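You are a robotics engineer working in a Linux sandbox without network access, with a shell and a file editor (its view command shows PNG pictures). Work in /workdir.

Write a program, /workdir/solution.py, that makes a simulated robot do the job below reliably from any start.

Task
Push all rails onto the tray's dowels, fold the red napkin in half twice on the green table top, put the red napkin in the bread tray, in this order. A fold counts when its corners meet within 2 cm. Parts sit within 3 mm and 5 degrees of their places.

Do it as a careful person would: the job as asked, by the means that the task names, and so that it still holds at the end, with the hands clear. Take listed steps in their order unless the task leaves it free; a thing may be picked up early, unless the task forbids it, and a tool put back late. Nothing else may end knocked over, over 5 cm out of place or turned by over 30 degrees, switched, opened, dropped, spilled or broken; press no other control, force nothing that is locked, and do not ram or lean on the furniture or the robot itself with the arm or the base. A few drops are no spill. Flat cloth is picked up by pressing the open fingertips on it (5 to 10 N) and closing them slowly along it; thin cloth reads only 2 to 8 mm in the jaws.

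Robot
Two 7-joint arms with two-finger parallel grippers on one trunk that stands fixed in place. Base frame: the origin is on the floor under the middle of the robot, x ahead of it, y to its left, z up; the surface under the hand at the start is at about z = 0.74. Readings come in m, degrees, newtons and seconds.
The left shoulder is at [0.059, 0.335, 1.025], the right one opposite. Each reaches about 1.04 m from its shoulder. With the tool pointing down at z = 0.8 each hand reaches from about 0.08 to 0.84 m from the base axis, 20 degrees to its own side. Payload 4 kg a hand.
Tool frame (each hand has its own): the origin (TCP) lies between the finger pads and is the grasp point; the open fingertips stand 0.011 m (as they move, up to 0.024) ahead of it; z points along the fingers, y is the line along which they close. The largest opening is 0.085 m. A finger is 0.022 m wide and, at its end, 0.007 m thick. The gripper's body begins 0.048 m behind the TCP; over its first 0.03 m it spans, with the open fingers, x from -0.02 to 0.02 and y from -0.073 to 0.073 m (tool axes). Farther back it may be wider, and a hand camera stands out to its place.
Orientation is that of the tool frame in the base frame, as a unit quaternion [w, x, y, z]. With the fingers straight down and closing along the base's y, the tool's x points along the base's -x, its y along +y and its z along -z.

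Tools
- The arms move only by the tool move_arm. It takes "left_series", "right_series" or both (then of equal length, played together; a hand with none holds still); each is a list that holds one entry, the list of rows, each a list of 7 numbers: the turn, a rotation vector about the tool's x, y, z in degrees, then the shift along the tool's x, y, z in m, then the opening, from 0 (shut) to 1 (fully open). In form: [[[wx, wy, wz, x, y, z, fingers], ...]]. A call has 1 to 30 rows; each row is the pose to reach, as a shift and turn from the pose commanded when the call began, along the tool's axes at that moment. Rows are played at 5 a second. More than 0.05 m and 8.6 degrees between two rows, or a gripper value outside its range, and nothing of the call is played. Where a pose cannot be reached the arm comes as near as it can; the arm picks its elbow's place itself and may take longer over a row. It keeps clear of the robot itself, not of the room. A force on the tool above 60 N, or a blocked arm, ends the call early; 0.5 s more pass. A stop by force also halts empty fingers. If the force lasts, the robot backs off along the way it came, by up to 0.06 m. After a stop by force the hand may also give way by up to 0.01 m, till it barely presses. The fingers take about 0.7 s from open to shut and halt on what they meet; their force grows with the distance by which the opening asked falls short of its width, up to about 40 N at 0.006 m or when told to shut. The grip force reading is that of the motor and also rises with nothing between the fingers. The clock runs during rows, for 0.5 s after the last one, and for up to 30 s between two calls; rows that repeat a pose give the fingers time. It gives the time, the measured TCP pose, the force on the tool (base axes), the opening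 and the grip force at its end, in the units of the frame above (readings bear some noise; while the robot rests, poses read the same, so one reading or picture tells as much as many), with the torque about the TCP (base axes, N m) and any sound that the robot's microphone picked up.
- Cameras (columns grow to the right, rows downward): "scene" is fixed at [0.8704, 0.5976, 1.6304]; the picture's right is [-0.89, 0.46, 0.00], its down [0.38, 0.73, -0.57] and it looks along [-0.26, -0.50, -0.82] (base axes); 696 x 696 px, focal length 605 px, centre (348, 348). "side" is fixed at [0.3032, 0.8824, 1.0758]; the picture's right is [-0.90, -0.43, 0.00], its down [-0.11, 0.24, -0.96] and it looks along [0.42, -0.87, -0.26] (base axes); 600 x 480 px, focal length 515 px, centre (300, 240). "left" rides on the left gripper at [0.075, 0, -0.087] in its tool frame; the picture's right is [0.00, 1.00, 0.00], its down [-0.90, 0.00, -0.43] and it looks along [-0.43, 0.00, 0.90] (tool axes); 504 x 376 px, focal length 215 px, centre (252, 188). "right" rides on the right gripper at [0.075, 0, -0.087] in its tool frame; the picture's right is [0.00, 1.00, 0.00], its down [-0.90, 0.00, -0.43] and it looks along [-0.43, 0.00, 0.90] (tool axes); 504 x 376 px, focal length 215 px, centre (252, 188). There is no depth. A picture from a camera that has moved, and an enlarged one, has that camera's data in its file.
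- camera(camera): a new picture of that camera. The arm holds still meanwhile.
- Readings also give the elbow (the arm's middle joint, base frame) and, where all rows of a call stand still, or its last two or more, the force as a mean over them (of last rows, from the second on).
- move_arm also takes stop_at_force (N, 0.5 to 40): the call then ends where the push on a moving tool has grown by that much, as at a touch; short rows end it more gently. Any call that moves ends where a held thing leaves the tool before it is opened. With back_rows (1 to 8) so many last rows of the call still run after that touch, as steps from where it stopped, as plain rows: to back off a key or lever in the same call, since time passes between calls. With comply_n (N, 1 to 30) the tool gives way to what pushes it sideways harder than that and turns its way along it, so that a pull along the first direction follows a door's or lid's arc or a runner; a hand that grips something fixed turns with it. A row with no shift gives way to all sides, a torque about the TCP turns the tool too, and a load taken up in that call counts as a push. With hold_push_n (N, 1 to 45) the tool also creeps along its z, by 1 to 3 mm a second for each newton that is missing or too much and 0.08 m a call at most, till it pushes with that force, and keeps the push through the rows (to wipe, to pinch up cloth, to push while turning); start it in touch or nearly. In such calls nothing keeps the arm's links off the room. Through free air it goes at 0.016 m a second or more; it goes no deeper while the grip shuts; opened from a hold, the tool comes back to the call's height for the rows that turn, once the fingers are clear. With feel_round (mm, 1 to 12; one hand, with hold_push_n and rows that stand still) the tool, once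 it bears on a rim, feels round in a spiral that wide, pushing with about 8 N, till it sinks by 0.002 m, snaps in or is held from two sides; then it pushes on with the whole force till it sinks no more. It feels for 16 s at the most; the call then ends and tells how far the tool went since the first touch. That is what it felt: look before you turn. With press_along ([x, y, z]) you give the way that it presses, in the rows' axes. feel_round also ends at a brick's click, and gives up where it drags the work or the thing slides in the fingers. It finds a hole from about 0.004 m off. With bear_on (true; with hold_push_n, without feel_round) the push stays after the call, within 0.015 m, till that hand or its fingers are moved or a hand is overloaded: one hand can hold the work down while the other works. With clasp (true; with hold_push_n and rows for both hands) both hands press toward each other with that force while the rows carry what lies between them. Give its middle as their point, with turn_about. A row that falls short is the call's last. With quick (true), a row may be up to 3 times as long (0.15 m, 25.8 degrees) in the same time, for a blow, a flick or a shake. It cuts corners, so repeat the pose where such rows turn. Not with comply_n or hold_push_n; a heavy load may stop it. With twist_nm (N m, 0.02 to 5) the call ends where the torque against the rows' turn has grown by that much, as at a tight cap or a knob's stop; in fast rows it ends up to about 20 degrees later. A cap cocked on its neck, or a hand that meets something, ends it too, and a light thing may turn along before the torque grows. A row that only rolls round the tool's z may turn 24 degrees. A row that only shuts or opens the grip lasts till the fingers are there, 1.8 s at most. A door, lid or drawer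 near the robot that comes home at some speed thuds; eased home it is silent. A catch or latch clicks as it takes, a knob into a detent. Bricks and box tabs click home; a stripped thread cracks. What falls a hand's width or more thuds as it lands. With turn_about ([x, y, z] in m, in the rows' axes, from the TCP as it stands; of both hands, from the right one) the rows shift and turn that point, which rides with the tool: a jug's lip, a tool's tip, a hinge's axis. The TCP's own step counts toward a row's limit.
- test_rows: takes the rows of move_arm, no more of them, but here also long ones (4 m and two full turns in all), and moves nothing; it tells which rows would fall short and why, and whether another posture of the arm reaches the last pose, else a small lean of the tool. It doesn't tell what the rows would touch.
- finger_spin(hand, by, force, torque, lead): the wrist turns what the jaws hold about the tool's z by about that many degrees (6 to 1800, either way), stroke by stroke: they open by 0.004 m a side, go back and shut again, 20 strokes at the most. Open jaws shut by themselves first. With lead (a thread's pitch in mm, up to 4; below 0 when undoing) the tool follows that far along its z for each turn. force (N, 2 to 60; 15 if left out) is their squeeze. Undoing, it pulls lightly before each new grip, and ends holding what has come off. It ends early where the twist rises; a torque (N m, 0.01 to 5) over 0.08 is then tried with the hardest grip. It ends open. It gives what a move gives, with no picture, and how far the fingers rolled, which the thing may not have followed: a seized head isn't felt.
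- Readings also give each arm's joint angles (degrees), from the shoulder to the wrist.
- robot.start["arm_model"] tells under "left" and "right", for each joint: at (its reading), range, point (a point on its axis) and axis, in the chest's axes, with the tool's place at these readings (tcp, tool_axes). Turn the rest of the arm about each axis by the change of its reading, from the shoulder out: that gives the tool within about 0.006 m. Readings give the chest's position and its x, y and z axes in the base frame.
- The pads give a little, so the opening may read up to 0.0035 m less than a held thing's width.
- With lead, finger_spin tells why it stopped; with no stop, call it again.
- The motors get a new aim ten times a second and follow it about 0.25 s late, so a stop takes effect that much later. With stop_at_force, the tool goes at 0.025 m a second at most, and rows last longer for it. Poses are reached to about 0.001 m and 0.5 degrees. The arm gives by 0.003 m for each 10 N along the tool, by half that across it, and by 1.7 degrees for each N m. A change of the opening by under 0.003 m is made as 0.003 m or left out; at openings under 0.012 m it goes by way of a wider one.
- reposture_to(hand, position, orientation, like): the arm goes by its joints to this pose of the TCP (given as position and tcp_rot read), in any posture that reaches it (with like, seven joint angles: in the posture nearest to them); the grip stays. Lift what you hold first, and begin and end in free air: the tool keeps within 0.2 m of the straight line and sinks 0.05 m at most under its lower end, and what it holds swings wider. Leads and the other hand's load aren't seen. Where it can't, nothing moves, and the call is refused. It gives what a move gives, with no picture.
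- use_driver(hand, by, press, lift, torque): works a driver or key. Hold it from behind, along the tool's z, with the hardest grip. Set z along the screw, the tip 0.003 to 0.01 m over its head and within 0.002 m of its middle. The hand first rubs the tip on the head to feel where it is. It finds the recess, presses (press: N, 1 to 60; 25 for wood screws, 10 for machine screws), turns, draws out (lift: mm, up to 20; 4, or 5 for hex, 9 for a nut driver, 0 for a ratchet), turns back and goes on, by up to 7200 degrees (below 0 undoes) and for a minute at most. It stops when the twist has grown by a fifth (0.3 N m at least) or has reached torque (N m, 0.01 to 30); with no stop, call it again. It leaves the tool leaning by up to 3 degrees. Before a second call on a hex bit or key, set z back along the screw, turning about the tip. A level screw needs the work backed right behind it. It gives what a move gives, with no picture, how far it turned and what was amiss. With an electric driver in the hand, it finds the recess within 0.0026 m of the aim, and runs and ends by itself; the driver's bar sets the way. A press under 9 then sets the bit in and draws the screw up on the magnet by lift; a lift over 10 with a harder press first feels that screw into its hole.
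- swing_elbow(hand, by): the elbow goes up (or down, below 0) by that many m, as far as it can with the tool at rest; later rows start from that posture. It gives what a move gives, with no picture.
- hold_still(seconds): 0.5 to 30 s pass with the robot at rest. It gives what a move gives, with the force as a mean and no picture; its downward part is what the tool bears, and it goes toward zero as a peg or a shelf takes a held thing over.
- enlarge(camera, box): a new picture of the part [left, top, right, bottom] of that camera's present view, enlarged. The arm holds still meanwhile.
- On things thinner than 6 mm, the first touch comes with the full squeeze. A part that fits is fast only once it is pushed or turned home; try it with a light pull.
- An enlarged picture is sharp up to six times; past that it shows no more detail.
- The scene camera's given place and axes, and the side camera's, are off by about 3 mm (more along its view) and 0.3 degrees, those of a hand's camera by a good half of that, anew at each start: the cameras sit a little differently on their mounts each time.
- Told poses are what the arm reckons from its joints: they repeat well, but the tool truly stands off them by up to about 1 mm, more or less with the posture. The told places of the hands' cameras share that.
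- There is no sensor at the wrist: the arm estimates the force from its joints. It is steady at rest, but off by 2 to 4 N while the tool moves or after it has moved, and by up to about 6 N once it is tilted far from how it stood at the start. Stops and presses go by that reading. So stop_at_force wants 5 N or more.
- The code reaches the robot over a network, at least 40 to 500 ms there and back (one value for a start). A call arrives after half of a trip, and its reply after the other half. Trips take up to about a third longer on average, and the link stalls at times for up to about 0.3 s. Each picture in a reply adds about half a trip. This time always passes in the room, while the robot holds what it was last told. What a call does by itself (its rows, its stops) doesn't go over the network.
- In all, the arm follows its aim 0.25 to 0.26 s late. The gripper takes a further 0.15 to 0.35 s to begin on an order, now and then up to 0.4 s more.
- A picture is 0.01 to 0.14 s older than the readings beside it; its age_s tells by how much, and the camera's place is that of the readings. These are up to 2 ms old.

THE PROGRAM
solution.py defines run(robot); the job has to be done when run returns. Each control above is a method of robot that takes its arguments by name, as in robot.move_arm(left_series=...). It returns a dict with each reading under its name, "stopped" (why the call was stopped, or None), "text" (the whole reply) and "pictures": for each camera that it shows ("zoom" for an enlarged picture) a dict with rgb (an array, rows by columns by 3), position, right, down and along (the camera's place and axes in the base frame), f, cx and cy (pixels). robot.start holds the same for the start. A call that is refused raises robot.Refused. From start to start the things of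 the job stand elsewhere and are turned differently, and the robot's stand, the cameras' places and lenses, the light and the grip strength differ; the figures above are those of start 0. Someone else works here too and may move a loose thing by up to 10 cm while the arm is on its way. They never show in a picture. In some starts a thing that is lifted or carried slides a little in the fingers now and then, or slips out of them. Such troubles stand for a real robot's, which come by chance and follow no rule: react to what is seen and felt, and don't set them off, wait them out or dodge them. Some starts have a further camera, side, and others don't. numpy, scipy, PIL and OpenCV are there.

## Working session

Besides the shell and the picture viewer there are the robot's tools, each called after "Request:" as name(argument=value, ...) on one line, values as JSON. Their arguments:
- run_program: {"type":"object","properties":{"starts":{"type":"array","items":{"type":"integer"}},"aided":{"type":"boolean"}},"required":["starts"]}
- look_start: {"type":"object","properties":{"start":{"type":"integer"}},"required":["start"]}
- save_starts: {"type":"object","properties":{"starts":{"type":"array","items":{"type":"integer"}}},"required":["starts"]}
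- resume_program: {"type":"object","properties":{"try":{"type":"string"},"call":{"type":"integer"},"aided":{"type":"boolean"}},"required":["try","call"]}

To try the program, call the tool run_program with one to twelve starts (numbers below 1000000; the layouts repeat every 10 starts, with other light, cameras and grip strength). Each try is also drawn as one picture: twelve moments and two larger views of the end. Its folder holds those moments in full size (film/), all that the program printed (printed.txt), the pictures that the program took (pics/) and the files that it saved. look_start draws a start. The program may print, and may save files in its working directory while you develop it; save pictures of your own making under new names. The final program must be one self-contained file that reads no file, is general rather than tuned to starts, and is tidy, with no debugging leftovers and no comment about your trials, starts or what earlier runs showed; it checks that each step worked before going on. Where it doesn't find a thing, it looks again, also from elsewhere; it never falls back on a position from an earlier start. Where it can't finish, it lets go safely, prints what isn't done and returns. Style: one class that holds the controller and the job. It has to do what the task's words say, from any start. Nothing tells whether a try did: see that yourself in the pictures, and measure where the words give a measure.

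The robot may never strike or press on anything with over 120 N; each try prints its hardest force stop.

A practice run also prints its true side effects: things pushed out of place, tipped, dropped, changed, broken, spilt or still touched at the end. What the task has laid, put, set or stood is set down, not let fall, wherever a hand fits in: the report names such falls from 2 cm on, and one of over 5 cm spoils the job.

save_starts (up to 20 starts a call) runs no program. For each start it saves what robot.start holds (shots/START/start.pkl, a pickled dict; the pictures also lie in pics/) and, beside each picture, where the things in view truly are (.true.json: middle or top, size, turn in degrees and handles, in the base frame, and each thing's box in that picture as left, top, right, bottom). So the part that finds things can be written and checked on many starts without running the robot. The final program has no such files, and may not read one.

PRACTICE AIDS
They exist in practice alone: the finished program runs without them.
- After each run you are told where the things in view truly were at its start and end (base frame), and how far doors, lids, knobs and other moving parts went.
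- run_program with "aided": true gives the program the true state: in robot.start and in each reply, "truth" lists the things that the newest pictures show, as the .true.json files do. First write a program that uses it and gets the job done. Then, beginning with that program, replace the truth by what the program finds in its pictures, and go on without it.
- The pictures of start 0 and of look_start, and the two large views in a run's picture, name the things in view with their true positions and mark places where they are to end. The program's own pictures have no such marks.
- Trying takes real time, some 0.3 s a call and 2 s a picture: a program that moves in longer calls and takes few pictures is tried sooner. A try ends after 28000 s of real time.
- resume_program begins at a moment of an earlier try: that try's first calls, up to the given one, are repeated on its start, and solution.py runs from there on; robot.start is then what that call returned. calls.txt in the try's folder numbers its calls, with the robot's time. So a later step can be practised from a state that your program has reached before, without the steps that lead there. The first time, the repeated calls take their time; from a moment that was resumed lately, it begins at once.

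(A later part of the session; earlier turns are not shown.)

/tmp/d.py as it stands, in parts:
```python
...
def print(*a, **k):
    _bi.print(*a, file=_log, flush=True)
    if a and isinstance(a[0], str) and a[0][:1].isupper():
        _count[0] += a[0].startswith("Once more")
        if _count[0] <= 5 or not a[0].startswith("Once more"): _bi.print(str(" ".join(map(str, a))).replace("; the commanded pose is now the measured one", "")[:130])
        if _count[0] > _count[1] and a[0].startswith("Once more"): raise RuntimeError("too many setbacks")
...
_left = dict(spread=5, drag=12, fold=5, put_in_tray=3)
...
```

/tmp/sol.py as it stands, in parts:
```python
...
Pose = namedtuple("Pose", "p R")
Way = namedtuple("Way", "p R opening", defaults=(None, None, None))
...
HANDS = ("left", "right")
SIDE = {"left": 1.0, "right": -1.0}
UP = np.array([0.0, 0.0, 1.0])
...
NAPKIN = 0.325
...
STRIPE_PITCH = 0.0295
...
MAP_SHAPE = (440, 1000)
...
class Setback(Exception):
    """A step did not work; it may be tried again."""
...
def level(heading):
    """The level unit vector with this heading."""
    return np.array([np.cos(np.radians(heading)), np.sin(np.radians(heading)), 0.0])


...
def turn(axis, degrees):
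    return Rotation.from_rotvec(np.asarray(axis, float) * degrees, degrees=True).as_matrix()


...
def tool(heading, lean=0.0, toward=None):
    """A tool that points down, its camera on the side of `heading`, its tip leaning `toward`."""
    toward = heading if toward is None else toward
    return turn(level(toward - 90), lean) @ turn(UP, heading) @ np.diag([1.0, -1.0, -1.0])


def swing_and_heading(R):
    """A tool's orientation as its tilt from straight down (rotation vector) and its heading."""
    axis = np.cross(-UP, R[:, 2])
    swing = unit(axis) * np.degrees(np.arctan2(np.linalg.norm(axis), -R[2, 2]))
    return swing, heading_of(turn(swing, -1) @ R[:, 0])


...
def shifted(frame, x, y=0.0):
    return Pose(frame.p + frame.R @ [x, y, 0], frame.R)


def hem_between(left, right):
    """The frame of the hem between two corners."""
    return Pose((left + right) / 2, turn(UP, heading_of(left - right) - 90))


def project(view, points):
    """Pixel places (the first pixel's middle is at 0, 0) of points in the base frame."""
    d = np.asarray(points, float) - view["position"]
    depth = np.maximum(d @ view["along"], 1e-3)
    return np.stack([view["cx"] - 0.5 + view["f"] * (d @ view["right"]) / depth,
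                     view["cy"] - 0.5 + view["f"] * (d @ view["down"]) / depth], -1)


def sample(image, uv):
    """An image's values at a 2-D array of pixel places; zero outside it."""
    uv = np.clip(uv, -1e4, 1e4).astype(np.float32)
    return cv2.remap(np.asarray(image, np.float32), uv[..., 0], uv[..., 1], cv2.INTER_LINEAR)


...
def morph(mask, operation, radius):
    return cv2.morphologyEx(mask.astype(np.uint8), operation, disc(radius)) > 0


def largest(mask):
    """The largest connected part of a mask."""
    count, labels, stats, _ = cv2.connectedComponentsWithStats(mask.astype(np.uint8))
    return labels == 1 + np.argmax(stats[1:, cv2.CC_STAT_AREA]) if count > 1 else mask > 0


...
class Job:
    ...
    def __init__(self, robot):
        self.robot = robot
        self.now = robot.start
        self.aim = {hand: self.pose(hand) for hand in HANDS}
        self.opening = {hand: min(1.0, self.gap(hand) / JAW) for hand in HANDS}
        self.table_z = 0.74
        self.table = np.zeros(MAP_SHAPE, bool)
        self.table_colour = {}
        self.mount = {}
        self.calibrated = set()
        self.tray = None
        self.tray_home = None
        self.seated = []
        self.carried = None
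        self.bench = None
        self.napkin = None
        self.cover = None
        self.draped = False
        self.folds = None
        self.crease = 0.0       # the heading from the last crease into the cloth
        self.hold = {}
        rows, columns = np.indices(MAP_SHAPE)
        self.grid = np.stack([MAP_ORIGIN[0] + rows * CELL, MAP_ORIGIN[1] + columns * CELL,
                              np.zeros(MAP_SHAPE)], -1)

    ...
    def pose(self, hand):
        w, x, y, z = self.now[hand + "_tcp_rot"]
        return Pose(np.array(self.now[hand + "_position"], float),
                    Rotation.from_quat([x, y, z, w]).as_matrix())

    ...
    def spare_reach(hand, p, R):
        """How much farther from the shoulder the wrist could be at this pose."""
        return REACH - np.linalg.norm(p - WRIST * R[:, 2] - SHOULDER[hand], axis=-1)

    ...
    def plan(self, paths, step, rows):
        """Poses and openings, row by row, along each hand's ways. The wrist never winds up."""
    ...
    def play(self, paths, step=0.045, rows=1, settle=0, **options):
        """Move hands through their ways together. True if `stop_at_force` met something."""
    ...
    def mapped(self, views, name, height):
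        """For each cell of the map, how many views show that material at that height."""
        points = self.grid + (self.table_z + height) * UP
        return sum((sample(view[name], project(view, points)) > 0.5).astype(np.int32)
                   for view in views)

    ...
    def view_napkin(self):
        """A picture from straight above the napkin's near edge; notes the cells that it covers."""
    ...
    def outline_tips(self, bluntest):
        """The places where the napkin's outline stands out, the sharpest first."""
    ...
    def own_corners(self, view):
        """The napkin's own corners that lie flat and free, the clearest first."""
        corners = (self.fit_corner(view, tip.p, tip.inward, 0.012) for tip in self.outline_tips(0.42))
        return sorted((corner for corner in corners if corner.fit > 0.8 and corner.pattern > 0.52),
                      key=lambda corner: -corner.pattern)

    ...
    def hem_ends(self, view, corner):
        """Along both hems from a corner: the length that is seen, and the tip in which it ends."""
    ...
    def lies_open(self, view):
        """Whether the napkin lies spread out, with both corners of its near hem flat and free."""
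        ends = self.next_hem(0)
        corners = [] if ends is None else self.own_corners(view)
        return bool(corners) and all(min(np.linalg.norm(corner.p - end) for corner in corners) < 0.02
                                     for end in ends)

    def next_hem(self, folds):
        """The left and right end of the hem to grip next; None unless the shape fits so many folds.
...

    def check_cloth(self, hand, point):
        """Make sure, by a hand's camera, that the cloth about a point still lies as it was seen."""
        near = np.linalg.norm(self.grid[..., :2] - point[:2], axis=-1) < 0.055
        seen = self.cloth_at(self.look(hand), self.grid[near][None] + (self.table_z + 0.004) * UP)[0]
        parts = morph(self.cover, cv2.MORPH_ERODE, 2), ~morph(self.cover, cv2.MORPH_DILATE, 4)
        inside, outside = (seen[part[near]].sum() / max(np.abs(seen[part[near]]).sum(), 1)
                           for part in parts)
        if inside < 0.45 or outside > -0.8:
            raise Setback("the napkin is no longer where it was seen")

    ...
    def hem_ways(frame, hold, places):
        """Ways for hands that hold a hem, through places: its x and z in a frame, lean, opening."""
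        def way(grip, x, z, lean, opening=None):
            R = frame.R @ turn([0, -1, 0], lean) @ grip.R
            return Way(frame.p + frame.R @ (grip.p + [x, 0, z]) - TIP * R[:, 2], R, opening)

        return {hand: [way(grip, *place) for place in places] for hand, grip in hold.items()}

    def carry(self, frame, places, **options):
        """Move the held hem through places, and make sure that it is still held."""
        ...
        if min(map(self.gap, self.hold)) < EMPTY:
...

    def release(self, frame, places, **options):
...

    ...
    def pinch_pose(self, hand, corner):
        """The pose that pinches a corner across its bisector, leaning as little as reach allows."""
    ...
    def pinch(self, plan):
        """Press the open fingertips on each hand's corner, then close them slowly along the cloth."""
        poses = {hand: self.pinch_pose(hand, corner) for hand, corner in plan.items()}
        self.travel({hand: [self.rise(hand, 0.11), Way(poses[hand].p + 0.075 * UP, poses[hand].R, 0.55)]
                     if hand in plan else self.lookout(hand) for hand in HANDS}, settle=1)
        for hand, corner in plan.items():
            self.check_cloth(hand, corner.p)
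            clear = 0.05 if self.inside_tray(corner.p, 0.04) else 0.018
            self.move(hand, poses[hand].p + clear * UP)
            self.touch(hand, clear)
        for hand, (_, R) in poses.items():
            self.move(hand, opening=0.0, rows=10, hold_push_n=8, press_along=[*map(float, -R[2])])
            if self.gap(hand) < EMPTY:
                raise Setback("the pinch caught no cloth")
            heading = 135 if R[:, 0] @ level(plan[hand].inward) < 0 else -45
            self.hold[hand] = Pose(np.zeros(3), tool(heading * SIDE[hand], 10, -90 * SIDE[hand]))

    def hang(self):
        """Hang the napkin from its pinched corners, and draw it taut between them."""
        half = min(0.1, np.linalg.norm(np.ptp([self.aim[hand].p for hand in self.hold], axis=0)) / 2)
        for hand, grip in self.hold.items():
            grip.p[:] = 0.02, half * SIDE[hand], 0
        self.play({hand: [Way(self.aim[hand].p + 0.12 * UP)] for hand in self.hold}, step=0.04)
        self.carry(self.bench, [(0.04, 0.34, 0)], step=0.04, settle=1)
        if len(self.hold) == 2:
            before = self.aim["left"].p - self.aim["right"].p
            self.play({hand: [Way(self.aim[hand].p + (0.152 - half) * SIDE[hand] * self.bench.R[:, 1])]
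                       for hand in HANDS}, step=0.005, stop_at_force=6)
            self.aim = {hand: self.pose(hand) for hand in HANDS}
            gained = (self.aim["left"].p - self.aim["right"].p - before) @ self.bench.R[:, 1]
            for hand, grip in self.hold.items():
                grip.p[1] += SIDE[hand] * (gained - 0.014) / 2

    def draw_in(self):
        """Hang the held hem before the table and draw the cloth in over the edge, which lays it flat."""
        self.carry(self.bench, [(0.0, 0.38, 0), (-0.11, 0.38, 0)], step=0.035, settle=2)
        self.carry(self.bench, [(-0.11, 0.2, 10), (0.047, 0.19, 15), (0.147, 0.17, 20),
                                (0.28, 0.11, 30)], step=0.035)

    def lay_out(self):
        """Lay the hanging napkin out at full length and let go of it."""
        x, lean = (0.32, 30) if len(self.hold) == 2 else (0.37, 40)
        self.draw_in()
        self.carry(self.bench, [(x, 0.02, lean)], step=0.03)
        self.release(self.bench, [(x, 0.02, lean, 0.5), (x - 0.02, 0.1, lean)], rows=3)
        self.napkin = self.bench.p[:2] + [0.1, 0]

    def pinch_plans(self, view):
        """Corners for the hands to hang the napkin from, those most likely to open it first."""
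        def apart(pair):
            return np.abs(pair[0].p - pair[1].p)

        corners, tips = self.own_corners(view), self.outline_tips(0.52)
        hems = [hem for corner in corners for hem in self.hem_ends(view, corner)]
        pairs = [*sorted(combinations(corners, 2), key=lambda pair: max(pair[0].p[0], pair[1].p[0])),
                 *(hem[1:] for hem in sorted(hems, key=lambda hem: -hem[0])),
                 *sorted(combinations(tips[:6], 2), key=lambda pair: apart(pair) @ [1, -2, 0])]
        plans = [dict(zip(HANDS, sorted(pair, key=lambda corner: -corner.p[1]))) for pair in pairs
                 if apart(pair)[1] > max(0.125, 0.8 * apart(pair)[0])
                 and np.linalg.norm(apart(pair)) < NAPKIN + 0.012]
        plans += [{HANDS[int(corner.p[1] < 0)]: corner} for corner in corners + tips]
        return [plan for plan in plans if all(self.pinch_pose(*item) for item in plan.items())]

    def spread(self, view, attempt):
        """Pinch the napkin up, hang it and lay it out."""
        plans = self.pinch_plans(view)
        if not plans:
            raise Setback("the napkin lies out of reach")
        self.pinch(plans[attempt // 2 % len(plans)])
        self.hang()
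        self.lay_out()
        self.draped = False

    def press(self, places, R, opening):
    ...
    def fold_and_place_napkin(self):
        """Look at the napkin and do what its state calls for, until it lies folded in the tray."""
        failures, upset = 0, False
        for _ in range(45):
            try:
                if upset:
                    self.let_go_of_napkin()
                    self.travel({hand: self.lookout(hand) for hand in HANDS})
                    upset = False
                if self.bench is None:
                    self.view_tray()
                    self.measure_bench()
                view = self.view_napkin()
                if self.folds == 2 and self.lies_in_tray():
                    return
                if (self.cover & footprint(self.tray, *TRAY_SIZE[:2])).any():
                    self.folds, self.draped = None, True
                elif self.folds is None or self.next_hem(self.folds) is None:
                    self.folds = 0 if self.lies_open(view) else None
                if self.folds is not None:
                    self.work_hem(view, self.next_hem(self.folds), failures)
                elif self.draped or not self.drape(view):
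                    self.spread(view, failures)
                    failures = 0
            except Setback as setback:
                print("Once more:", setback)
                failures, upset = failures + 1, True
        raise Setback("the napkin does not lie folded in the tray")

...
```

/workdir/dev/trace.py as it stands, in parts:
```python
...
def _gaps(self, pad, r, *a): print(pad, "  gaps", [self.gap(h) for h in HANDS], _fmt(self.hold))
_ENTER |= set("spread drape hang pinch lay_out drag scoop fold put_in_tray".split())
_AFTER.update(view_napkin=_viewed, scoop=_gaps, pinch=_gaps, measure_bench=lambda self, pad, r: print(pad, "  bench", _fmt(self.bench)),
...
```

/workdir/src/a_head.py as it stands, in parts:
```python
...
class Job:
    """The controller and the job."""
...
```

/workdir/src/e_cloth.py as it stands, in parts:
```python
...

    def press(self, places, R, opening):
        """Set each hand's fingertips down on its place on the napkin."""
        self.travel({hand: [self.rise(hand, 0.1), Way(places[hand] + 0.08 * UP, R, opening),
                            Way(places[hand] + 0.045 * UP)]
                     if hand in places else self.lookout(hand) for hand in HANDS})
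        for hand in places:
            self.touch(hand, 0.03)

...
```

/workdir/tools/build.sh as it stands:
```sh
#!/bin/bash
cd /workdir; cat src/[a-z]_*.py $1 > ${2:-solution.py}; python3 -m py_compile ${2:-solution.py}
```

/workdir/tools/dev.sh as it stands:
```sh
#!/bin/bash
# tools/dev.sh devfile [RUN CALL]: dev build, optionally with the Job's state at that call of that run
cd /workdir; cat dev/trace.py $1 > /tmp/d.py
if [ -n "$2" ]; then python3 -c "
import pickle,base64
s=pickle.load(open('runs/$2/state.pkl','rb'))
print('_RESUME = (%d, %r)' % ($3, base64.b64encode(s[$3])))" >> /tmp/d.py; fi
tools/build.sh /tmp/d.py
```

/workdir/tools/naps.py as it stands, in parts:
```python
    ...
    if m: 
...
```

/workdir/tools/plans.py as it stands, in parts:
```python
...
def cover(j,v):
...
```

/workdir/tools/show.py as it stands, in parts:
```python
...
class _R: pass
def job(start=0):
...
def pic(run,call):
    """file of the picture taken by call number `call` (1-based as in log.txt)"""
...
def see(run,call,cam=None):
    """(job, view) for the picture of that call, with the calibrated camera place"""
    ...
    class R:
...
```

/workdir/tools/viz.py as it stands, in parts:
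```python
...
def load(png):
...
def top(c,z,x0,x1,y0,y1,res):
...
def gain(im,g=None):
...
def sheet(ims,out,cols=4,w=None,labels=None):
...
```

View /tmp/m.png

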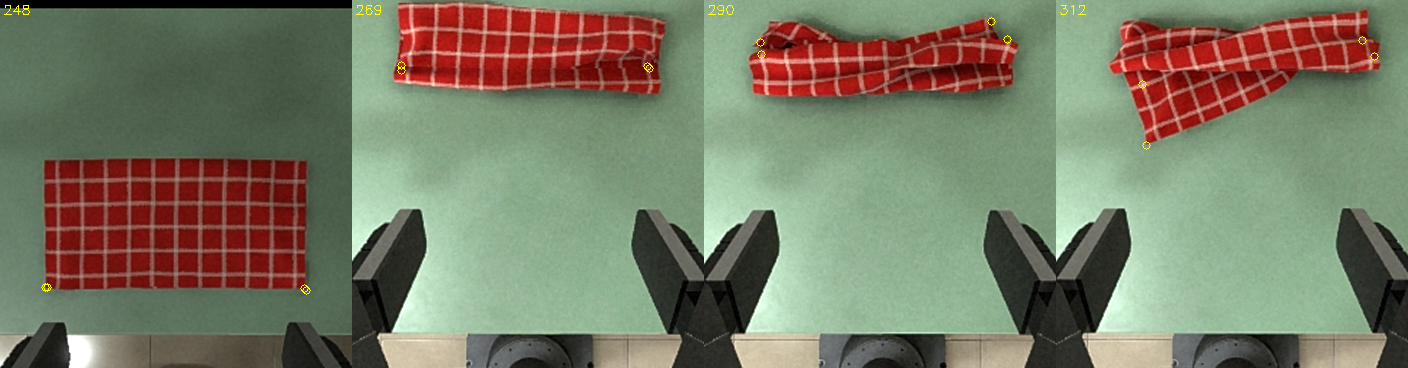

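```bash
cd /workdir; python3 - <<'E'
p='src/e_cloth.py'; s=open(p).read()
def rep(a,b):
    global s
    assert s.count(a)==1,(s.count(a),a); s=s.replace(a,b)
rep('''    def draw_in(self):
        """Hang the held hem before the table and draw the cloth in over the edge, which lays it flat."""
        self.carry(self.bench, [(0.0, 0.38, 0), (-0.11, 0.38, 0)], step=0.035, settle=2)
        self.carry(self.bench, [(-0.11, 0.2, 10), (0.047, 0.19, 15), (0.147, 0.17, 20),
                                (0.28, 0.11, 30)], step=0.035)

    def lay_out(self):
        """Lay the hanging napkin out at full length and let go of it."""
        x, lean = (0.32, 30) if len(self.hold) == 2 else (0.37, 40)
        self.draw_in()
        self.carry(self.bench, [(x, 0.02, lean)], step=0.03)
        self.release(self.bench, [(x, 0.02, lean, 0.5), (x - 0.02, 0.1, lean)], rows=3)
        self.napkin = self.bench.p[:2] + [0.1, 0]

    def pinch_plans(self, view):
        """Corners for the hands to hang the napkin from, those most likely to open it first."""
        def apart(pair):
            return np.abs(pair[0].p - pair[1].p)

        corners, tips = self.own_corners(view), self.outline_tips(0.52)
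        hems = [hem for corner in corners for hem in self.hem_ends(view, corner)]
        pairs = [*sorted(combinations(corners, 2), key=lambda pair: max(pair[0].p[0], pair[1].p[0])),
                 *(hem[1:] for hem in sorted(hems, key=lambda hem: -hem[0])),
                 *sorted(combinations(tips[:6], 2), key=lambda pair: apart(pair) @ [1, -2, 0])]
        plans = [dict(zip(HANDS, sorted(pair, key=lambda corner: -corner.p[1]))) for pair in pairs
                 if apart(pair)[1] > max(0.125, 0.8 * apart(pair)[0])
                 and np.linalg.norm(apart(pair)) < NAPKIN + 0.012]
        plans += [{HANDS[int(corner.p[1] < 0)]: corner} for corner in corners + tips]
        return [plan for plan in plans if all(self.pinch_pose(*item) for item in plan.items())]

    def spread(self, view, attempt):
        """Pinch the napkin up, hang it and lay it out."""
        plans = self.pinch_plans(view)
        if not plans:
            raise Setback("the napkin lies out of reach")
        self.pinch(plans[attempt // 2 % len(plans)])
        self.hang()
        self.lay_out()
        self.draped = False
''','''    def draw_in(self, frame):
        """Hang the held hem before the table and draw the cloth in over the edge, which lays it flat."""
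        self.carry(frame, [(0.0, 0.38, 0), (-0.11, 0.38, 0)], step=0.035, settle=2)
        self.carry(frame, [(-0.11, 0.2, 10), (0.047, 0.19, 15), (0.147, 0.17, 20), (0.28, 0.11, 30)],
                   step=0.035)

    def lay_out(self):
        """Lay the hanging napkin out at full length and let go of it.

        From one hand it is laid aslant, so that a hem at its lowest corner runs across the table.
        """
        side = sum(SIDE[hand] for hand in self.hold)
        frame = Pose(shifted(self.bench, 0, -0.07 * side).p, turn(UP, 22 * side) @ self.bench.R)
        x, lean = (0.43, 40) if side else (0.32, 30)
        self.draw_in(frame)
        self.carry(frame, [(x, 0.02, lean)], step=0.03)
        self.release(frame, [(x, 0.02, lean, 0.5), (x - 0.02, 0.1, lean)], rows=3)
        self.napkin = self.bench.p[:2] + [0.1, 0]

    def pinch_plans(self, view):
        """Corners for the hands to hang the napkin from, those most likely to open it first.

        Layers that two hands cannot part, do part when they hang from one.
        """
        def apart(pair):
            return np.abs(pair[0].p - pair[1].p)

        corners = self.own_corners(view)
        hems = [hem for corner in corners for hem in self.hem_ends(view, corner)]
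        pairs = [*sorted(combinations(corners, 2), key=lambda pair: max(pair[0].p[0], pair[1].p[0])),
                 *(hem[1:] for hem in sorted(hems, key=lambda hem: -hem[0]))]
        if self.cover.sum() < 1.03 * self.last_cover or self.next_hem(1) or self.next_hem(2):
            pairs = []
        plans = [dict(zip(HANDS, sorted(pair, key=lambda corner: -corner.p[1]))) for pair in pairs
                 if apart(pair)[1] > max(0.125, 0.8 * apart(pair)[0])
                 and np.linalg.norm(apart(pair)) < NAPKIN + 0.012]
        tips = sorted(self.outline_tips(0.52)[:5], key=lambda tip: tip.p[0])
        plans += [{HANDS[int(corner.p[1] < 0)]: corner} for corner in corners + tips]
        return [plan for plan in plans if all(self.pinch_pose(*item) for item in plan.items())]

    def spread(self, view, attempt):
        """Pinch the napkin up, hang it and lay it out."""
        plans = self.pinch_plans(view)
        if not plans:
            raise Setback("the napkin lies out of reach")
        self.pinch(plans[attempt // 2 % len(plans)])
        self.hang()
        self.last_cover, self.draped = self.cover.sum() * (len(self.hold) == 2), False
        self.lay_out()
''')
rep('''        self.draw_in()
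        lower = shifted''','''        self.draw_in(self.bench)
        lower = shifted''')
open(p,'w').write(s)
p='src/a_head.py'; s=open(p).read()
rep('''        self.draped = False
''','''        self.last_cover = 0     # the cells that it covered before both hands last spread it
        self.draped = False
''')
open(p,'w').write(s)
E
tools/build.sh "" /tmp/sol.py; python3 - <<'E'
import sys; sys.path.insert(0,'/workdir/tools')
from show import *
j=job(0); bench=Pose(np.array([.5,0,.74]),np.eye(3))
for hand in HANDS:
    side=SIDE[hand]; frame = Pose(shifted(bench, 0, -0.07 * side).p, turn(UP, 22 * side))
    for heading in (135,-45):
        hold={hand:Pose(np.array([.02,0,0]), tool(heading * SIDE[hand], 10, -90 * SIDE[hand]))}
        for w in j.hem_ways(frame,hold,[(0.0, 0.38, 0), (-0.11, 0.38, 0),(-0.11,.2,10),(0.28,.11,30),(0.43,0.02,40),(0.41,.1,40)])[hand]:
            print(hand,heading,w.p.round(3),'spare %.3f'%j.spare_reach(hand,w.p,w.R), 'heading %.0f'%swing_and_heading(w.R)[1])
E
```

```text
left 135 [ 0.517 -0.059  1.144] spare 0.012 heading 157
left 135 [ 0.415 -0.1    1.144] spare 0.048 heading 157
left 135 [ 0.411 -0.101  0.964] spare 0.162 heading 156
left 135 [0.765 0.042 0.871] spare 0.080 heading 154
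left 135 [0.901 0.097 0.778] spare 0.020 heading 153
left 135 [0.883 0.089 0.858] spare 0.031 heading 153
left -45 [ 0.517 -0.059  1.144] spare 0.012 heading -23
left -45 [ 0.415 -0.1    1.144] spare 0.048 heading -23
left -45 [ 0.411 -0.101  0.964] spare 0.162 heading -24
left -45 [0.765 0.042 0.871] spare 0.080 heading -26
left -45 [0.901 0.097 0.778] spare 0.020 heading -27
left -45 [0.883 0.089 0.858] spare 0.031 heading -27
right 135 [0.517 0.059 1.144] spare 0.012 heading -157
right 135 [0.415 0.1   1.144] spare 0.048 heading -157
right 135 [0.411 0.101 0.964] spare 0.162 heading -156
right 135 [ 0.765 -0.042  0.871] spare 0.080 heading -154
right 135 [ 0.901 -0.097  0.778] spare 0.020 heading -153
right 135 [ 0.883 -0.089  0.858] spare 0.031 heading -153
right -45 [0.517 0.059 1.144] spare 0.012 heading 23
right -45 [0.415 0.1   1.144] spare 0.048 heading 23
right -45 [0.411 0.101 0.964] spare 0.162 heading 24
right -45 [ 0.765 -0.042  0.871] spare 0.080 heading 26
right -45 [ 0.901 -0.097  0.778] spare 0.020 heading 27
right -45 [ 0.883 -0.089  0.858] spare 0.031 heading 27
```

```bash
cd /workdir; python3 - <<'E'
p='src/e_cloth.py'; s=open(p).read()
def rep(a,b):
    global s
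    assert s.count(a)==1,(s.count(a),a); s=s.replace(a,b)
a=s.index('    def hang(self):'); b=s.index('    def draw_in(')
s=s[:a].rstrip('\n')+'''
        self.play({hand: [Way(self.aim[hand].p + 0.12 * UP)] for hand in plan}, step=0.04)

    def stretch(self):
        """Hang the napkin from both hands, and draw it taut between them."""
        half = min(0.1, np.linalg.norm(self.aim["left"].p - self.aim["right"].p) / 2)
        for hand, grip in self.hold.items():
            grip.p[:] = 0.02, half * SIDE[hand], 0
        self.carry(self.bench, [(0.04, 0.34, 0)], step=0.04, settle=1)
        before = self.aim["left"].p - self.aim["right"].p
        self.play({hand: [Way(self.aim[hand].p + (0.152 - half) * SIDE[hand] * self.bench.R[:, 1])]
                   for hand in HANDS}, step=0.005, stop_at_force=6)
        self.aim = {hand: self.pose(hand) for hand in HANDS}
        gained = (self.aim["left"].p - self.aim["right"].p - before) @ self.bench.R[:, 1]
        for hand, grip in self.hold.items():
            grip.p[1] += SIDE[hand] * (gained - 0.014) / 2

'''+s[b:]
rep('''        """Press the open fingertips on each hand's corner, then close them slowly along the cloth."""''',
    '''        """Press the open fingertips on each hand's corner, close them slowly along it, and lift it."""''')
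rep('''        side = sum(SIDE[hand] for hand in self.hold)
        frame = Pose(shifted(self.bench, 0, -0.07 * side).p, turn(UP, 22 * side) @ self.bench.R)
        x, lean = (0.43, 40) if side else (0.32, 30)
''','''        side = sum(SIDE[hand] for hand in self.hold)
        frame = Pose(shifted(self.bench, 0, -0.06 * side).p, turn(UP, 22 * side) @ self.bench.R)
        x, lean = (0.45, 45) if side else (0.32, 30)
        if side:
            self.hold = {hand: Pose(np.zeros(3), tool(0, 10, -90 * side)) for hand in self.hold}
''')
rep('''        self.hang()
        self.last_cover, self.draped = self.cover.sum() * (len(self.hold) == 2), False
        self.lay_out()
''','''        self.last_cover, self.draped = 0, False
        if len(self.hold) == 2:
            self.stretch()
            self.last_cover = self.cover.sum()
        self.lay_out()
''')
rep('''    def check_cloth(self, hand, point):''','''    def lies_smooth(self, view, hem):
        """Whether the stripes run evenly along and across a hem, as they do not on a rucked layer."""
        points = self.grid[morph(self.cover, cv2.MORPH_ERODE, 3)] + (self.table_z + 0.004) * UP
        redness = sample(view["redness"], project(view, points[None]))[0]
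        stripes = np.maximum(np.median(redness) - redness, 0)
        stripes -= stripes.mean()
        waves = np.array([[hem.R @ level(axis + skew) / (STRIPE_PITCH * scale)
                           for skew in np.linspace(-6, 6, 9) for scale in np.linspace(0.94, 1.02, 5)]
                          for axis in (0, 90)])
        evenness = np.abs(np.exp(2j * np.pi * waves @ points.T) @ stripes).max(1)
        return evenness.min() > 0.24 * np.abs(stripes).sum()

    def count_folds(self, view):
        """Keep the count of folds while the napkin looks so; else it is 0 if open, or None."""
        ends = None if self.folds is None else self.next_hem(self.folds)
        if ends is None or self.folds and not self.lies_smooth(view, hem_between(*ends)):
            self.folds = 0 if self.lies_open(view) else None

    def check_cloth(self, hand, point):''')
rep('''                elif self.folds is None or self.next_hem(self.folds) is None:
                    self.folds = 0 if self.lies_open(view) else None
''','''                else:
                    self.count_folds(view)
''')
open(p,'w').write(s)
E
sed -i 's/spread drape hang pinch/spread drape stretch pinch/' dev/trace.py
tools/build.sh "" /tmp/sol.py; python3 - <<'E'
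import sys; sys.path.insert(0,'/workdir/tools')
from show import *
import time
j=job(0); bench=Pose(np.array([.5,0,.74]),np.eye(3))
for hand in HANDS[:1]:
    side=SIDE[hand]; frame = Pose(shifted(bench, 0, -0.06 * side).p, turn(UP, 22 * side))
    hold={hand:Pose(np.zeros(3), tool(0, 10, -90 * side))}
    for w in j.hem_ways(frame,hold,[(0.0, 0.38, 0), (-0.11, 0.38, 0),(-0.11,.2,10),(0.28,.11,30),(0.45,0.02,45),(0.43,.1,45)])[hand]:
        print(hand,w.p.round(3),'spare %.3f'%j.spare_reach(hand,w.p,w.R), 'heading %.0f'%swing_and_heading(w.R)[1])
bad=[];t=time.time();n=0
for run,call,shape,c,cover,blob in pickle.load(open('/tmp/strips.pkl','rb')):
    v=pickle.loads(zlib.decompress(blob)); j.cover=np.unpackbits(cover)[:440000].reshape(MAP_SHAPE)>0
    n+=1
    if not j.lies_smooth(v,hem_between(*j.next_hem(shape[0]))): bad.append((run,call))
print(bad,(time.time()-t)/n)
E
```

```text
left [ 0.498 -0.056  1.144] spare 0.025 heading 22
left [ 0.396 -0.097  1.144] spare 0.059 heading 22
left [ 0.393 -0.099  0.964] spare 0.173 heading 21
left [0.747 0.044 0.871] spare 0.097 heading 19
left [0.9   0.106 0.777] spare 0.039 heading 18
left [0.881 0.099 0.857] spare 0.052 heading 18
[('084_start123', 252), ('084_start123', 258), ('084_start123', 264)] 0.02612867816801994
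```

```bash
cd /workdir; cat > dev/t2.py <<'E'
_left.update(spread=4, drag=0)
def _main(job):
    job.folds, job.draped = None, True
    job.fold_and_place_napkin()
E
tools/dev.sh dev/t2.py 084_start123 246
```

```text
(no output)
```

Request:
resume_program(try="084_start123", call=246, aided=true)

```text
start 123: the program ran to its end; ended at 561 s after 71 calls; force stops 0; side effects: none; picture: runs/089_start123/film.png
truly, at the start (base frame, m): short tray rail middle [0.714, 0.057, 0.755], turned 26.0 degrees; short tray rail middle [0.641, 0.372, 0.755], turned -151.0 degrees; short tray rail middle [0.694, 0.165, 0.755], turned 12.0 degrees; long tray rail middle [0.701, 0.235, 0.755], turned -4.0 degrees; long tray rail middle [0.726, 0.281, 0.755], turned -1.0 degrees; red napkin middle [0.696, -0.13, 0.758], its own corners [[0.727, -0.105, 0.741], [0.767, -0.167, 0.759], [0.688, -0.264, 0.741], [0.616, -0.038, 0.741]], 32% lying open; bread tray inside top [0.675, -0.465, 0.752], turned -90.0 degrees; bread tray middle [0.71, -0.465, 0.758], turned -90.0 degrees
truly, at the end (base frame, m): short tray rail middle [0.869, -0.478, 0.767], turned -93.0 degrees; short tray rail middle [0.557, -0.466, 0.767], turned 88.0 degrees; short tray rail middle [0.798, -0.475, 0.767], turned -93.0 degrees; long tray rail middle [0.708, -0.597, 0.767], turned -2.0 degrees; long tray rail middle [0.719, -0.346, 0.767], turned -2.0 degrees; red napkin middle [0.742, 0.03, 0.748], its own corners [[0.593, -0.049, 0.746], [0.817, -0.062, 0.742], [0.856, 0.113, 0.742], [0.564, 0.079, 0.741]], 40% lying open; green table top top [0.77, -0.13, 0.74], turned -90.0 degrees; bread tray inside top [0.678, -0.47, 0.752], turned -92.0 degrees
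Crash e RuntimeError("dev limit on " + name)
                        ^^^^^^^^^^^^^^^^^^^^^^^^^^^^^^^^^^^^^^^^^^
RuntimeError: dev 
END call 317 t 560.5
```

```bash
cd /workdir; grep "> pinch\|  gaps\|Once\|< drape\|reach" runs/089*/log.txt | cut -c1-200; python3 tools/naps.py 089
```

```text
  > pinch ({left: ([0.559 0.16  0.742], -45.8192, 0.8678, 0.91039824)})  [call 248 t=396]
     gaps [0.0029, 0.0851] {left: P([0. 0. 0.]|[ 135.4    7.1 -172.9])}
< drape = False [call 263 cpu 0.1]
  > pinch ({left: ([0.62  0.024 0.74 ], 44.394073, 0.0000, 0.0000)})  [call 263 t=436]
     gaps [0.0024, 0.0851] {left: P([0. 0. 0.]|[-44.6  -7.1 172.9])}
< drape = False [call 279 cpu 0.1]
  > pinch ({left: ([0.668 0.024 0.74 ], -5.3743773, 0.0000, 0.0000)})  [call 279 t=474]
     gaps [0.0096, 0.0851] {left: P([0. 0. 0.]|[-44.6  -7.1 172.9])}
< drape = False [call 294 cpu 0.1]
  > pinch ({left: ([0.634 0.122 0.74 ], -72.28962, 0.0000, 0.0000), right: ([ 0.558 -0.01   0.742], 17.8750, 0.9016, 0.86947113)})  [call 294 t=509]
     gaps [0.0029, 0.0019] {left: P([0. 0. 0.]|[ 135.4    7.1 -172.9]), right: P([0. 0. 0.]|[  44.6   -7.1 -172.9])}
< drape = False [call 317 cpu 0.1]
```

View /tmp/m.png

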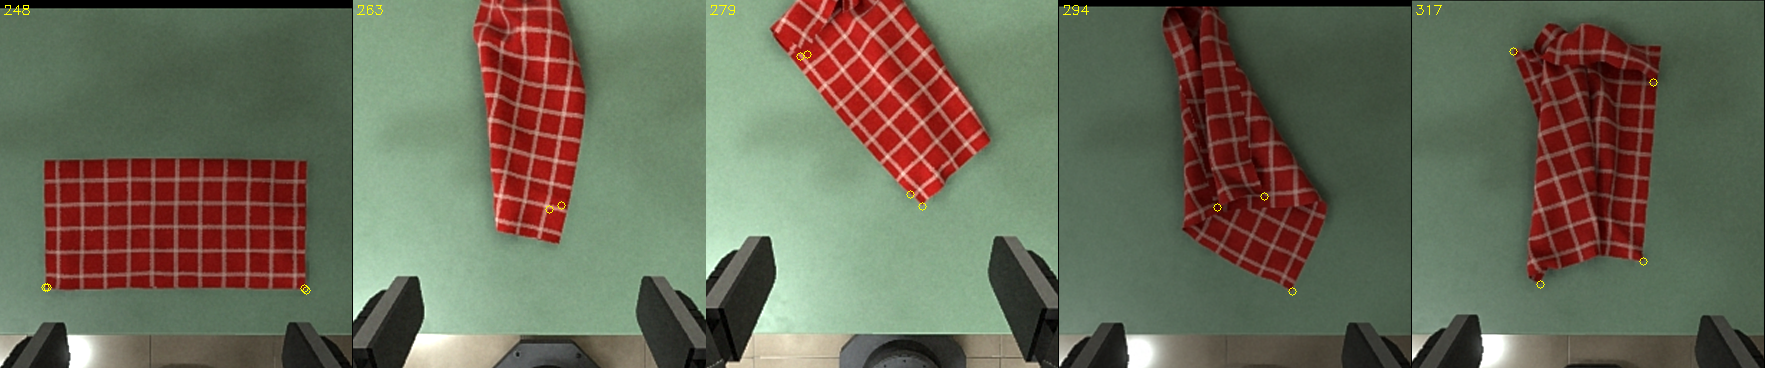

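```bash
cd /workdir; cat > /tmp/t8.py <<'E'
import sys,re,ast; sys.path.insert(0,'/workdir/tools')
from show import *
out=[];lab=[]
for n in range(120,130):
    run='084_start%d'%n; L=open(f'/workdir/runs/{run}/log.txt').read().split('\n')
    k=[i for i,l in enumerate(L) if re.match(r' *< view_napkin.*call (\d+)',l)][0]
    call=int(re.search(r'call (\d+)',L[k])[1]); t=np.array(ast.literal_eval(re.search(r'napkin (\[\[.*\]\])',L[k+2])[1]))/1000
    v=viz.load(pic(run,call)); x0,y0=0.54,t[:,1].mean()-0.16
    im=np.ascontiguousarray(viz.gain(viz.top(v,0.742,x0,x0+0.32,y0,y0+0.32,0.001)))
    for p in t: cv2.circle(im,(int((p[1]-y0)*1000),int((p[0]-x0)*1000)),4,(255,255,0),1)
    out.append(im[::-1,::-1]); lab.append('%d spreads %d'%(n,sum(l.startswith('> spread') for l in L)))
viz.sheet(out,'/tmp/m.png',5,None,lab)
E
python3 /tmp/t8.py
```

```text
(no output)
```

View /tmp/m.png

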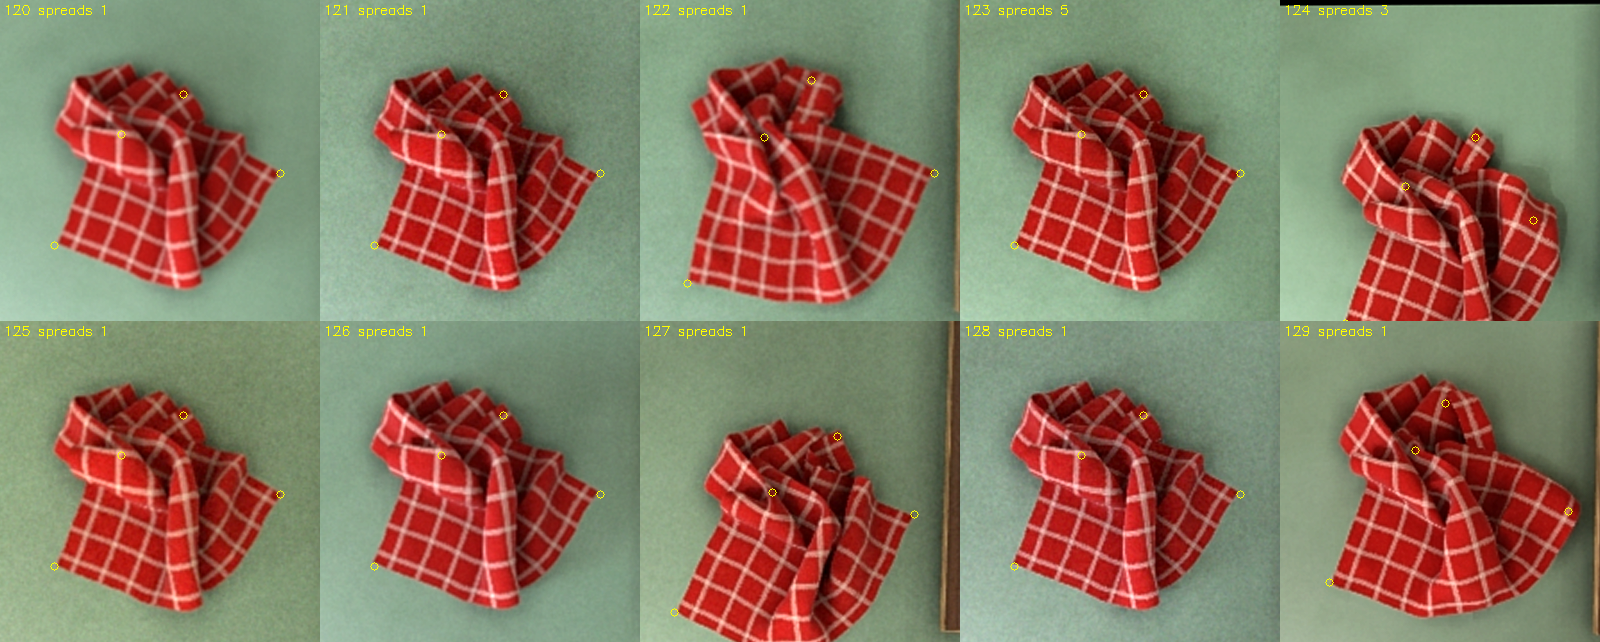

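```bash
cd /workdir; for r in 064_start64 064_start74 064_start84 064_start94 081_start104 081_start114 084_start124 084_start134 056_start54 056_start64 056_start74; do [ -f runs/$r/log.txt ] && echo "$r: $(grep -h "> pinch\|< drape = True\|^> fold\|fill" runs/$r/log.txt | sed -n '1,/> fold/p' | sed -E 's/.*sides \[ *([0-9.]+) +([0-9.]+) *\] fill ([0-9.]+).*/[\1x\2x\3]/; s/.*drape.*/DRAPE/; s/^> fold.*/FOLD/; s/.*> pinch.*left: \(\[[^]]*\], [^,]*, ([0-9]\.[0-9]).*right: \(\[[^]]*\], [^,]*, ([0-9]\.[0-9]).*/P(\1,\2)/' | tr '\n' ' ')"; done
cat > /tmp/t9.py <<'E'
import sys; sys.path.insert(0,'/workdir/tools')
from show import *
j,v=see('089_start123',317); j.cover=largest(morph(j.mapped([v],'napkin',0.003)>0,cv2.MORPH_OPEN,2)); print(j.cover.sum(),j.last_cover)
j.last_cover=0
print(j.own_corners(v)); 
for c in j.own_corners(v): print(*j.hem_ends(v,c),sep='\n')
for p in j.pinch_plans(v): print({h:c.p.round(3) for h,c in p.items()})
E
python3 /tmp/t9.py
```

```text
064_start64: [0.212x0.234x0.75] P(0.8,0.0) [0.2582x0.2746x0.90] DRAPE [0.2791x0.2954x0.88] P(0.9,0.9) [0.27x0.316x0.97] [0.266x0.318x0.95] FOLD 
064_start74: [0.2108x0.2373x0.75] P(0.8,0.0) [0.2582x0.3263x0.85] P(0.8,0.9) [0.2802x0.3167x0.96] DRAPE [0.2775x0.3173x0.95] P(0.9,0.0) [0.268x0.318x0.97] [0.2702x0.3184x0.96] FOLD 
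064_start94: [0.2104x0.2354x0.75] P(0.8,0.0) [0.2564x0.2766x0.84] P(0.8,0.8) [0.2721x0.3167x0.97] [0.268x0.316x0.97] FOLD 
081_start104: [0.2107x0.2371x0.75] P(0.9,0.0) [0.2634x0.3199x0.89] [0.26x0.32x0.91] [0.262x0.322x0.89] FOLD 
081_start114: [0.2113x0.2367x0.75] P(0.8,0.0) [0.2586x0.2699x0.86] DRAPE [0.2704x0.2734x0.90] P(0.0,0.8) [0.2714x0.3202x0.96] [0.272x0.318x0.97] FOLD 
084_start124: [0.21x0.234x0.76] P(0.8,0.0) [0.164x0.3318x0.72] P(0.0,0.0) [0.2854x0.2856x0.73] P(0.8,0.9) [0.2746x0.3154x0.96] [0.2711x0.3181x0.97] FOLD 
084_start134: [0.2099x0.235x0.75] P(0.9,0.0) [0.2404x0.2702x0.82] DRAPE [0.24x0.274x0.83] P(0.8,0.8) [0.238x0.276x0.84] P(0.8,0.8) [0.2817x0.3168x0.97] [0.2786x0.3168x0.98] FOLD 
056_start54: [0.2105x0.2352x0.75] P(0.8,0.0) [0.2665x0.3161x0.91] [0.2651x0.3144x0.91] FOLD 
056_start64: [0.212x0.232x0.75] P(0.9,0.0) [0.2104x0.2351x0.74] P(0.8,0.0) [0.2635x0.2775x0.93] DRAPE [0.2666x0.3184x0.85] P(0.8,0.9) [0.2699x0.3199x0.96] [0.266x0.318x0.96] [0.2626x0.32x0.93] [0.27x0.318x0.96] [0.2479x0.3265x0.92] [0.266x0.316x0.96] [0.239x0.3232x0.94] [0.268x0.316x0.96] [0.2375x0.3224x0.93] [0.262x0.316x0.95] [0.238x0.318x0.94] [0.266x0.318x0.96] [0.2348x0.3234x0.94] [0.264x0.316x0.97] [0.2362x0.3201x0.94] 
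056_start74: 
10549 9575
[Corner(p=array([ 0.595, -0.046,  0.742]), inward=np.float64(37.41322326660156), fit=np.float64(0.9102376302083334), pattern=np.float32(0.83784866)), Corner(p=array([ 0.86 , -0.069,  0.742]), inward=np.float64(131.9490509033203), fit=np.float64(0.8819444444444444), pattern=np.float32(0.70278394))]
(np.float64(0.17758469135079843), Corner(p=array([ 0.595, -0.046,  0.742]), inward=np.float64(37.41322326660156), fit=np.float64(0.9102376302083334), pattern=np.float32(0.83784866)), Corner(p=array([ 0.858, -0.066,  0.74 ]), inward=np.float32(133.76062), fit=0.0, pattern=0.0))
(np.float64(0.06441278490240951), Corner(p=array([ 0.595, -0.046,  0.742]), inward=np.float64(37.41322326660156), fit=np.float64(0.9102376302083334), pattern=np.float32(0.83784866)), Corner(p=array([0.584, 0.094, 0.74 ]), inward=np.float32(-85.43599), fit=0.0, pattern=0.0))
(np.float64(-0.05708264061890095), Corner(p=array([ 0.86 , -0.069,  0.742]), inward=np.float64(131.9490509033203), fit=np.float64(0.8819444444444444), pattern=np.float32(0.70278394)), Corner(p=array([0.852, 0.11 , 0.74 ]), inward=np.float32(-118.16891), fit=0.0, pattern=0.0))
(np.float64(0.19702957692977152), Corner(p=array([ 0.86 , -0.069,  0.742]), inward=np.float64(131.9490509033203), fit=np.float64(0.8819444444444444), pattern=np.float32(0.70278394)), Corner(p=array([0.6 , 0.01, 0.74]), inward=np.float32(14.963538), fit=0.0, pattern=0.0))
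{'left': array([0.584, 0.094, 0.74 ]), 'right': array([ 0.595, -0.046,  0.742])}
{'right': array([ 0.595, -0.046,  0.742])}
{'left': array([0.568, 0.082, 0.74 ])}
{'right': array([ 0.596, -0.046,  0.74 ])}
{'left': array([0.888, 0.066, 0.74 ])}
```

```bash
cd /workdir; python3 - <<'E'
p='src/e_cloth.py'; s=open(p).read()
def rep(a,b):
    global s
    assert s.count(a)==1,(s.count(a),a); s=s.replace(a,b)
a=s.index('    def pinch_plans(self'); b=s.index('    def press(self')
s=s[:a]+'''    def pinch_plans(self, view):
        """Corners for the hands to hang the napkin from, those most likely to open it first.

        Layers that stay together when both hands hang them, part when they hang from one.
        """
        def apart(pair):
            return np.abs(pair[0].p - pair[1].p)

        corners, tips = self.own_corners(view), self.outline_tips(0.52)[:6]
        hems = [hem for corner in corners for hem in self.hem_ends(view, corner)]
        pairs = [*sorted(combinations(corners, 2), key=lambda pair: max(pair[0].p[0], pair[1].p[0])),
                 *(hem[1:] for hem in sorted(hems, key=lambda hem: -hem[0]))]
        if self.stretches > 3 or self.next_hem(1) or self.next_hem(2):
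            pairs = []
        elif self.stretches:
            pairs += sorted(combinations(tips, 2), key=lambda pair: apart(pair) @ [1, -2, 0])
        plans = [dict(zip(HANDS, sorted(pair, key=lambda corner: -corner.p[1]))) for pair in pairs
                 if apart(pair)[1] > max(0.125, 0.8 * apart(pair)[0])
                 and np.linalg.norm(apart(pair)) < NAPKIN + 0.012]
        plans += [{HANDS[int(corner.p[1] < 0)]: corner}
                  for corner in corners + sorted(tips, key=lambda tip: tip.p[0])]
        return [plan for plan in plans if all(self.pinch_pose(*item) for item in plan.items())]

    def spread(self, view, attempt):
        """Pinch the napkin up, hang it and lay it out."""
        plans = self.pinch_plans(view)
        if not plans:
            raise Setback("the napkin lies out of reach")
        self.pinch(plans[attempt // 2 % len(plans)])
        if len(self.hold) == 2:
            self.stretch()
        self.stretches, self.draped = (self.stretches + 1 if len(self.hold) == 2 else 0), False
        self.lay_out()

'''+s[b:]
open(p,'w').write(s)
p='src/a_head.py'; s=open(p).read()
rep('''        self.last_cover = 0     # the cells that it covered before both hands last spread it
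''','''        self.stretches = 0      # how often in a row both hands have hung the napkin
''')
open(p,'w').write(s)
E
cat > dev/mess.py <<'E'
# practise recovery: some starts reject a good fold, some begin with a one-hand hang
_left.update(spread=11, drag=22, fold=7, put_in_tray=3)
_mode = [None]
_fold, _plans = Job.fold, Job.pinch_plans
def _fold2(self, *a):
    _fold(self, *a)
    if _mode[0] == self.folds: _mode[0] = None; self.folds = None; self.draped = True; print("Forced rejection")
def _plans2(self, view):
    plans = _plans(self, view)
    if _mode[0] == 0: _mode[0] = None; print("Forced one hand"); return [p for p in plans if len(p) == 1][::-1]
    return plans
Job.fold, Job.pinch_plans = _fold2, _plans2
def _main(job):
    y = [t for t in job.robot.truth if t["name"] == "bread tray"]
    key = int(abs(sum(job.robot.start["pictures"]["scene"]["position"])) * 1e4)
    _mode[0] = (0, 1, 0, 1, 2)[key % 5]; print("Mode", _mode[0])
    job.run()
E
tools/dev.sh dev/mess.py; python3 -c "import ast;ast.parse(open('/workdir/solution.py').read())"; python3 - <<'E'
import pickle
s=pickle.load(open('/workdir/shots/0/start.pkl','rb')); print(s.keys(), s['pictures']['scene']['position'])
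E
sed -i '/y = \[t for t in job.robot.truth/d' dev/mess.py; tools/dev.sh dev/mess.py
```

```text
dict_keys(['stopped', 'text', 'time', 'left_position', 'left_tcp_rot', 'left_ft_force', 'left_ft_torque', 'left_finger_gap', 'left_grip_force', 'left_joint angles', 'left_elbow', 'right_position', 'right_tcp_rot', 'right_ft_force', 'right_ft_torque', 'right_finger_gap', 'right_grip_force', 'right_joint angles', 'right_elbow', 'chest position', 'chest axes', 'pictures', 'arm_model']) [0.8704 0.5976 1.6304]
```

Request:
save_starts(starts=[140,141,142,143,144,145,146,147,148,149,154,159])

```text
shots/140: start.pkl, pics/000_scene.true.json, pics/000_right.true.json, pics/000_left.true.json, pics/000_side.true.json
shots/141: start.pkl, pics/000_scene.true.json, pics/000_right.true.json, pics/000_left.true.json, pics/000_side.true.json
shots/142: start.pkl, pics/000_scene.true.json, pics/000_right.true.json, pics/000_left.true.json, pics/000_side.true.json
shots/143: start.pkl, pics/000_scene.true.json, pics/000_right.true.json, pics/000_left.true.json, pics/000_side.true.json
shots/144: start.pkl, pics/000_scene.true.json, pics/000_right.true.json, pics/000_left.true.json, pics/000_side.true.json
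shots/145: start.pkl, pics/000_scene.true.json, pics/000_right.true.json, pics/000_left.true.json, pics/000_side.true.json
shots/146: start.pkl, pics/000_scene.true.json, pics/000_right.true.json, pics/000_left.true.json, pics/000_side.true.json
shots/147: start.pkl, pics/000_scene.true.json, pics/000_right.true.json, pics/000_left.true.json, pics/000_side.true.json
shots/148: start.pkl, pics/000_scene.true.json, pics/000_right.true.json, pics/000_left.true.json, pics/000_side.true.json
shots/149: start.pkl, pics/000_scene.true.json, pics/000_right.true.json, pics/000_left.true.json, pics/000_side.true.json
shots/154: start.pkl, pics/000_scene.true.json, pics/000_right.true.json, pics/000_left.true.json, pics/000_side.true.json
shots/159: start.pkl, pics/000_scene.true.json, pics/000_right.true.json, pics/000_left.true.json, pics/000_side.true.json
```

```bash
cd /workdir; python3 - <<'E'
import pickle
for n in [140,141,142,143,144,145,146,147,148,149,154,159]:
    s=pickle.load(open(f'/workdir/shots/{n}/start.pkl','rb')); print(n,(0,1,0,1,2)[int(abs(sum(s['pictures']['scene']['position']))*1e4)%5],end='; ')
E
```

```text
140 2; 141 0; 142 1; 143 2; 144 1; 145 1; 146 2; 147 2; 148 2; 149 2; 154 0; 159 1; 
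```

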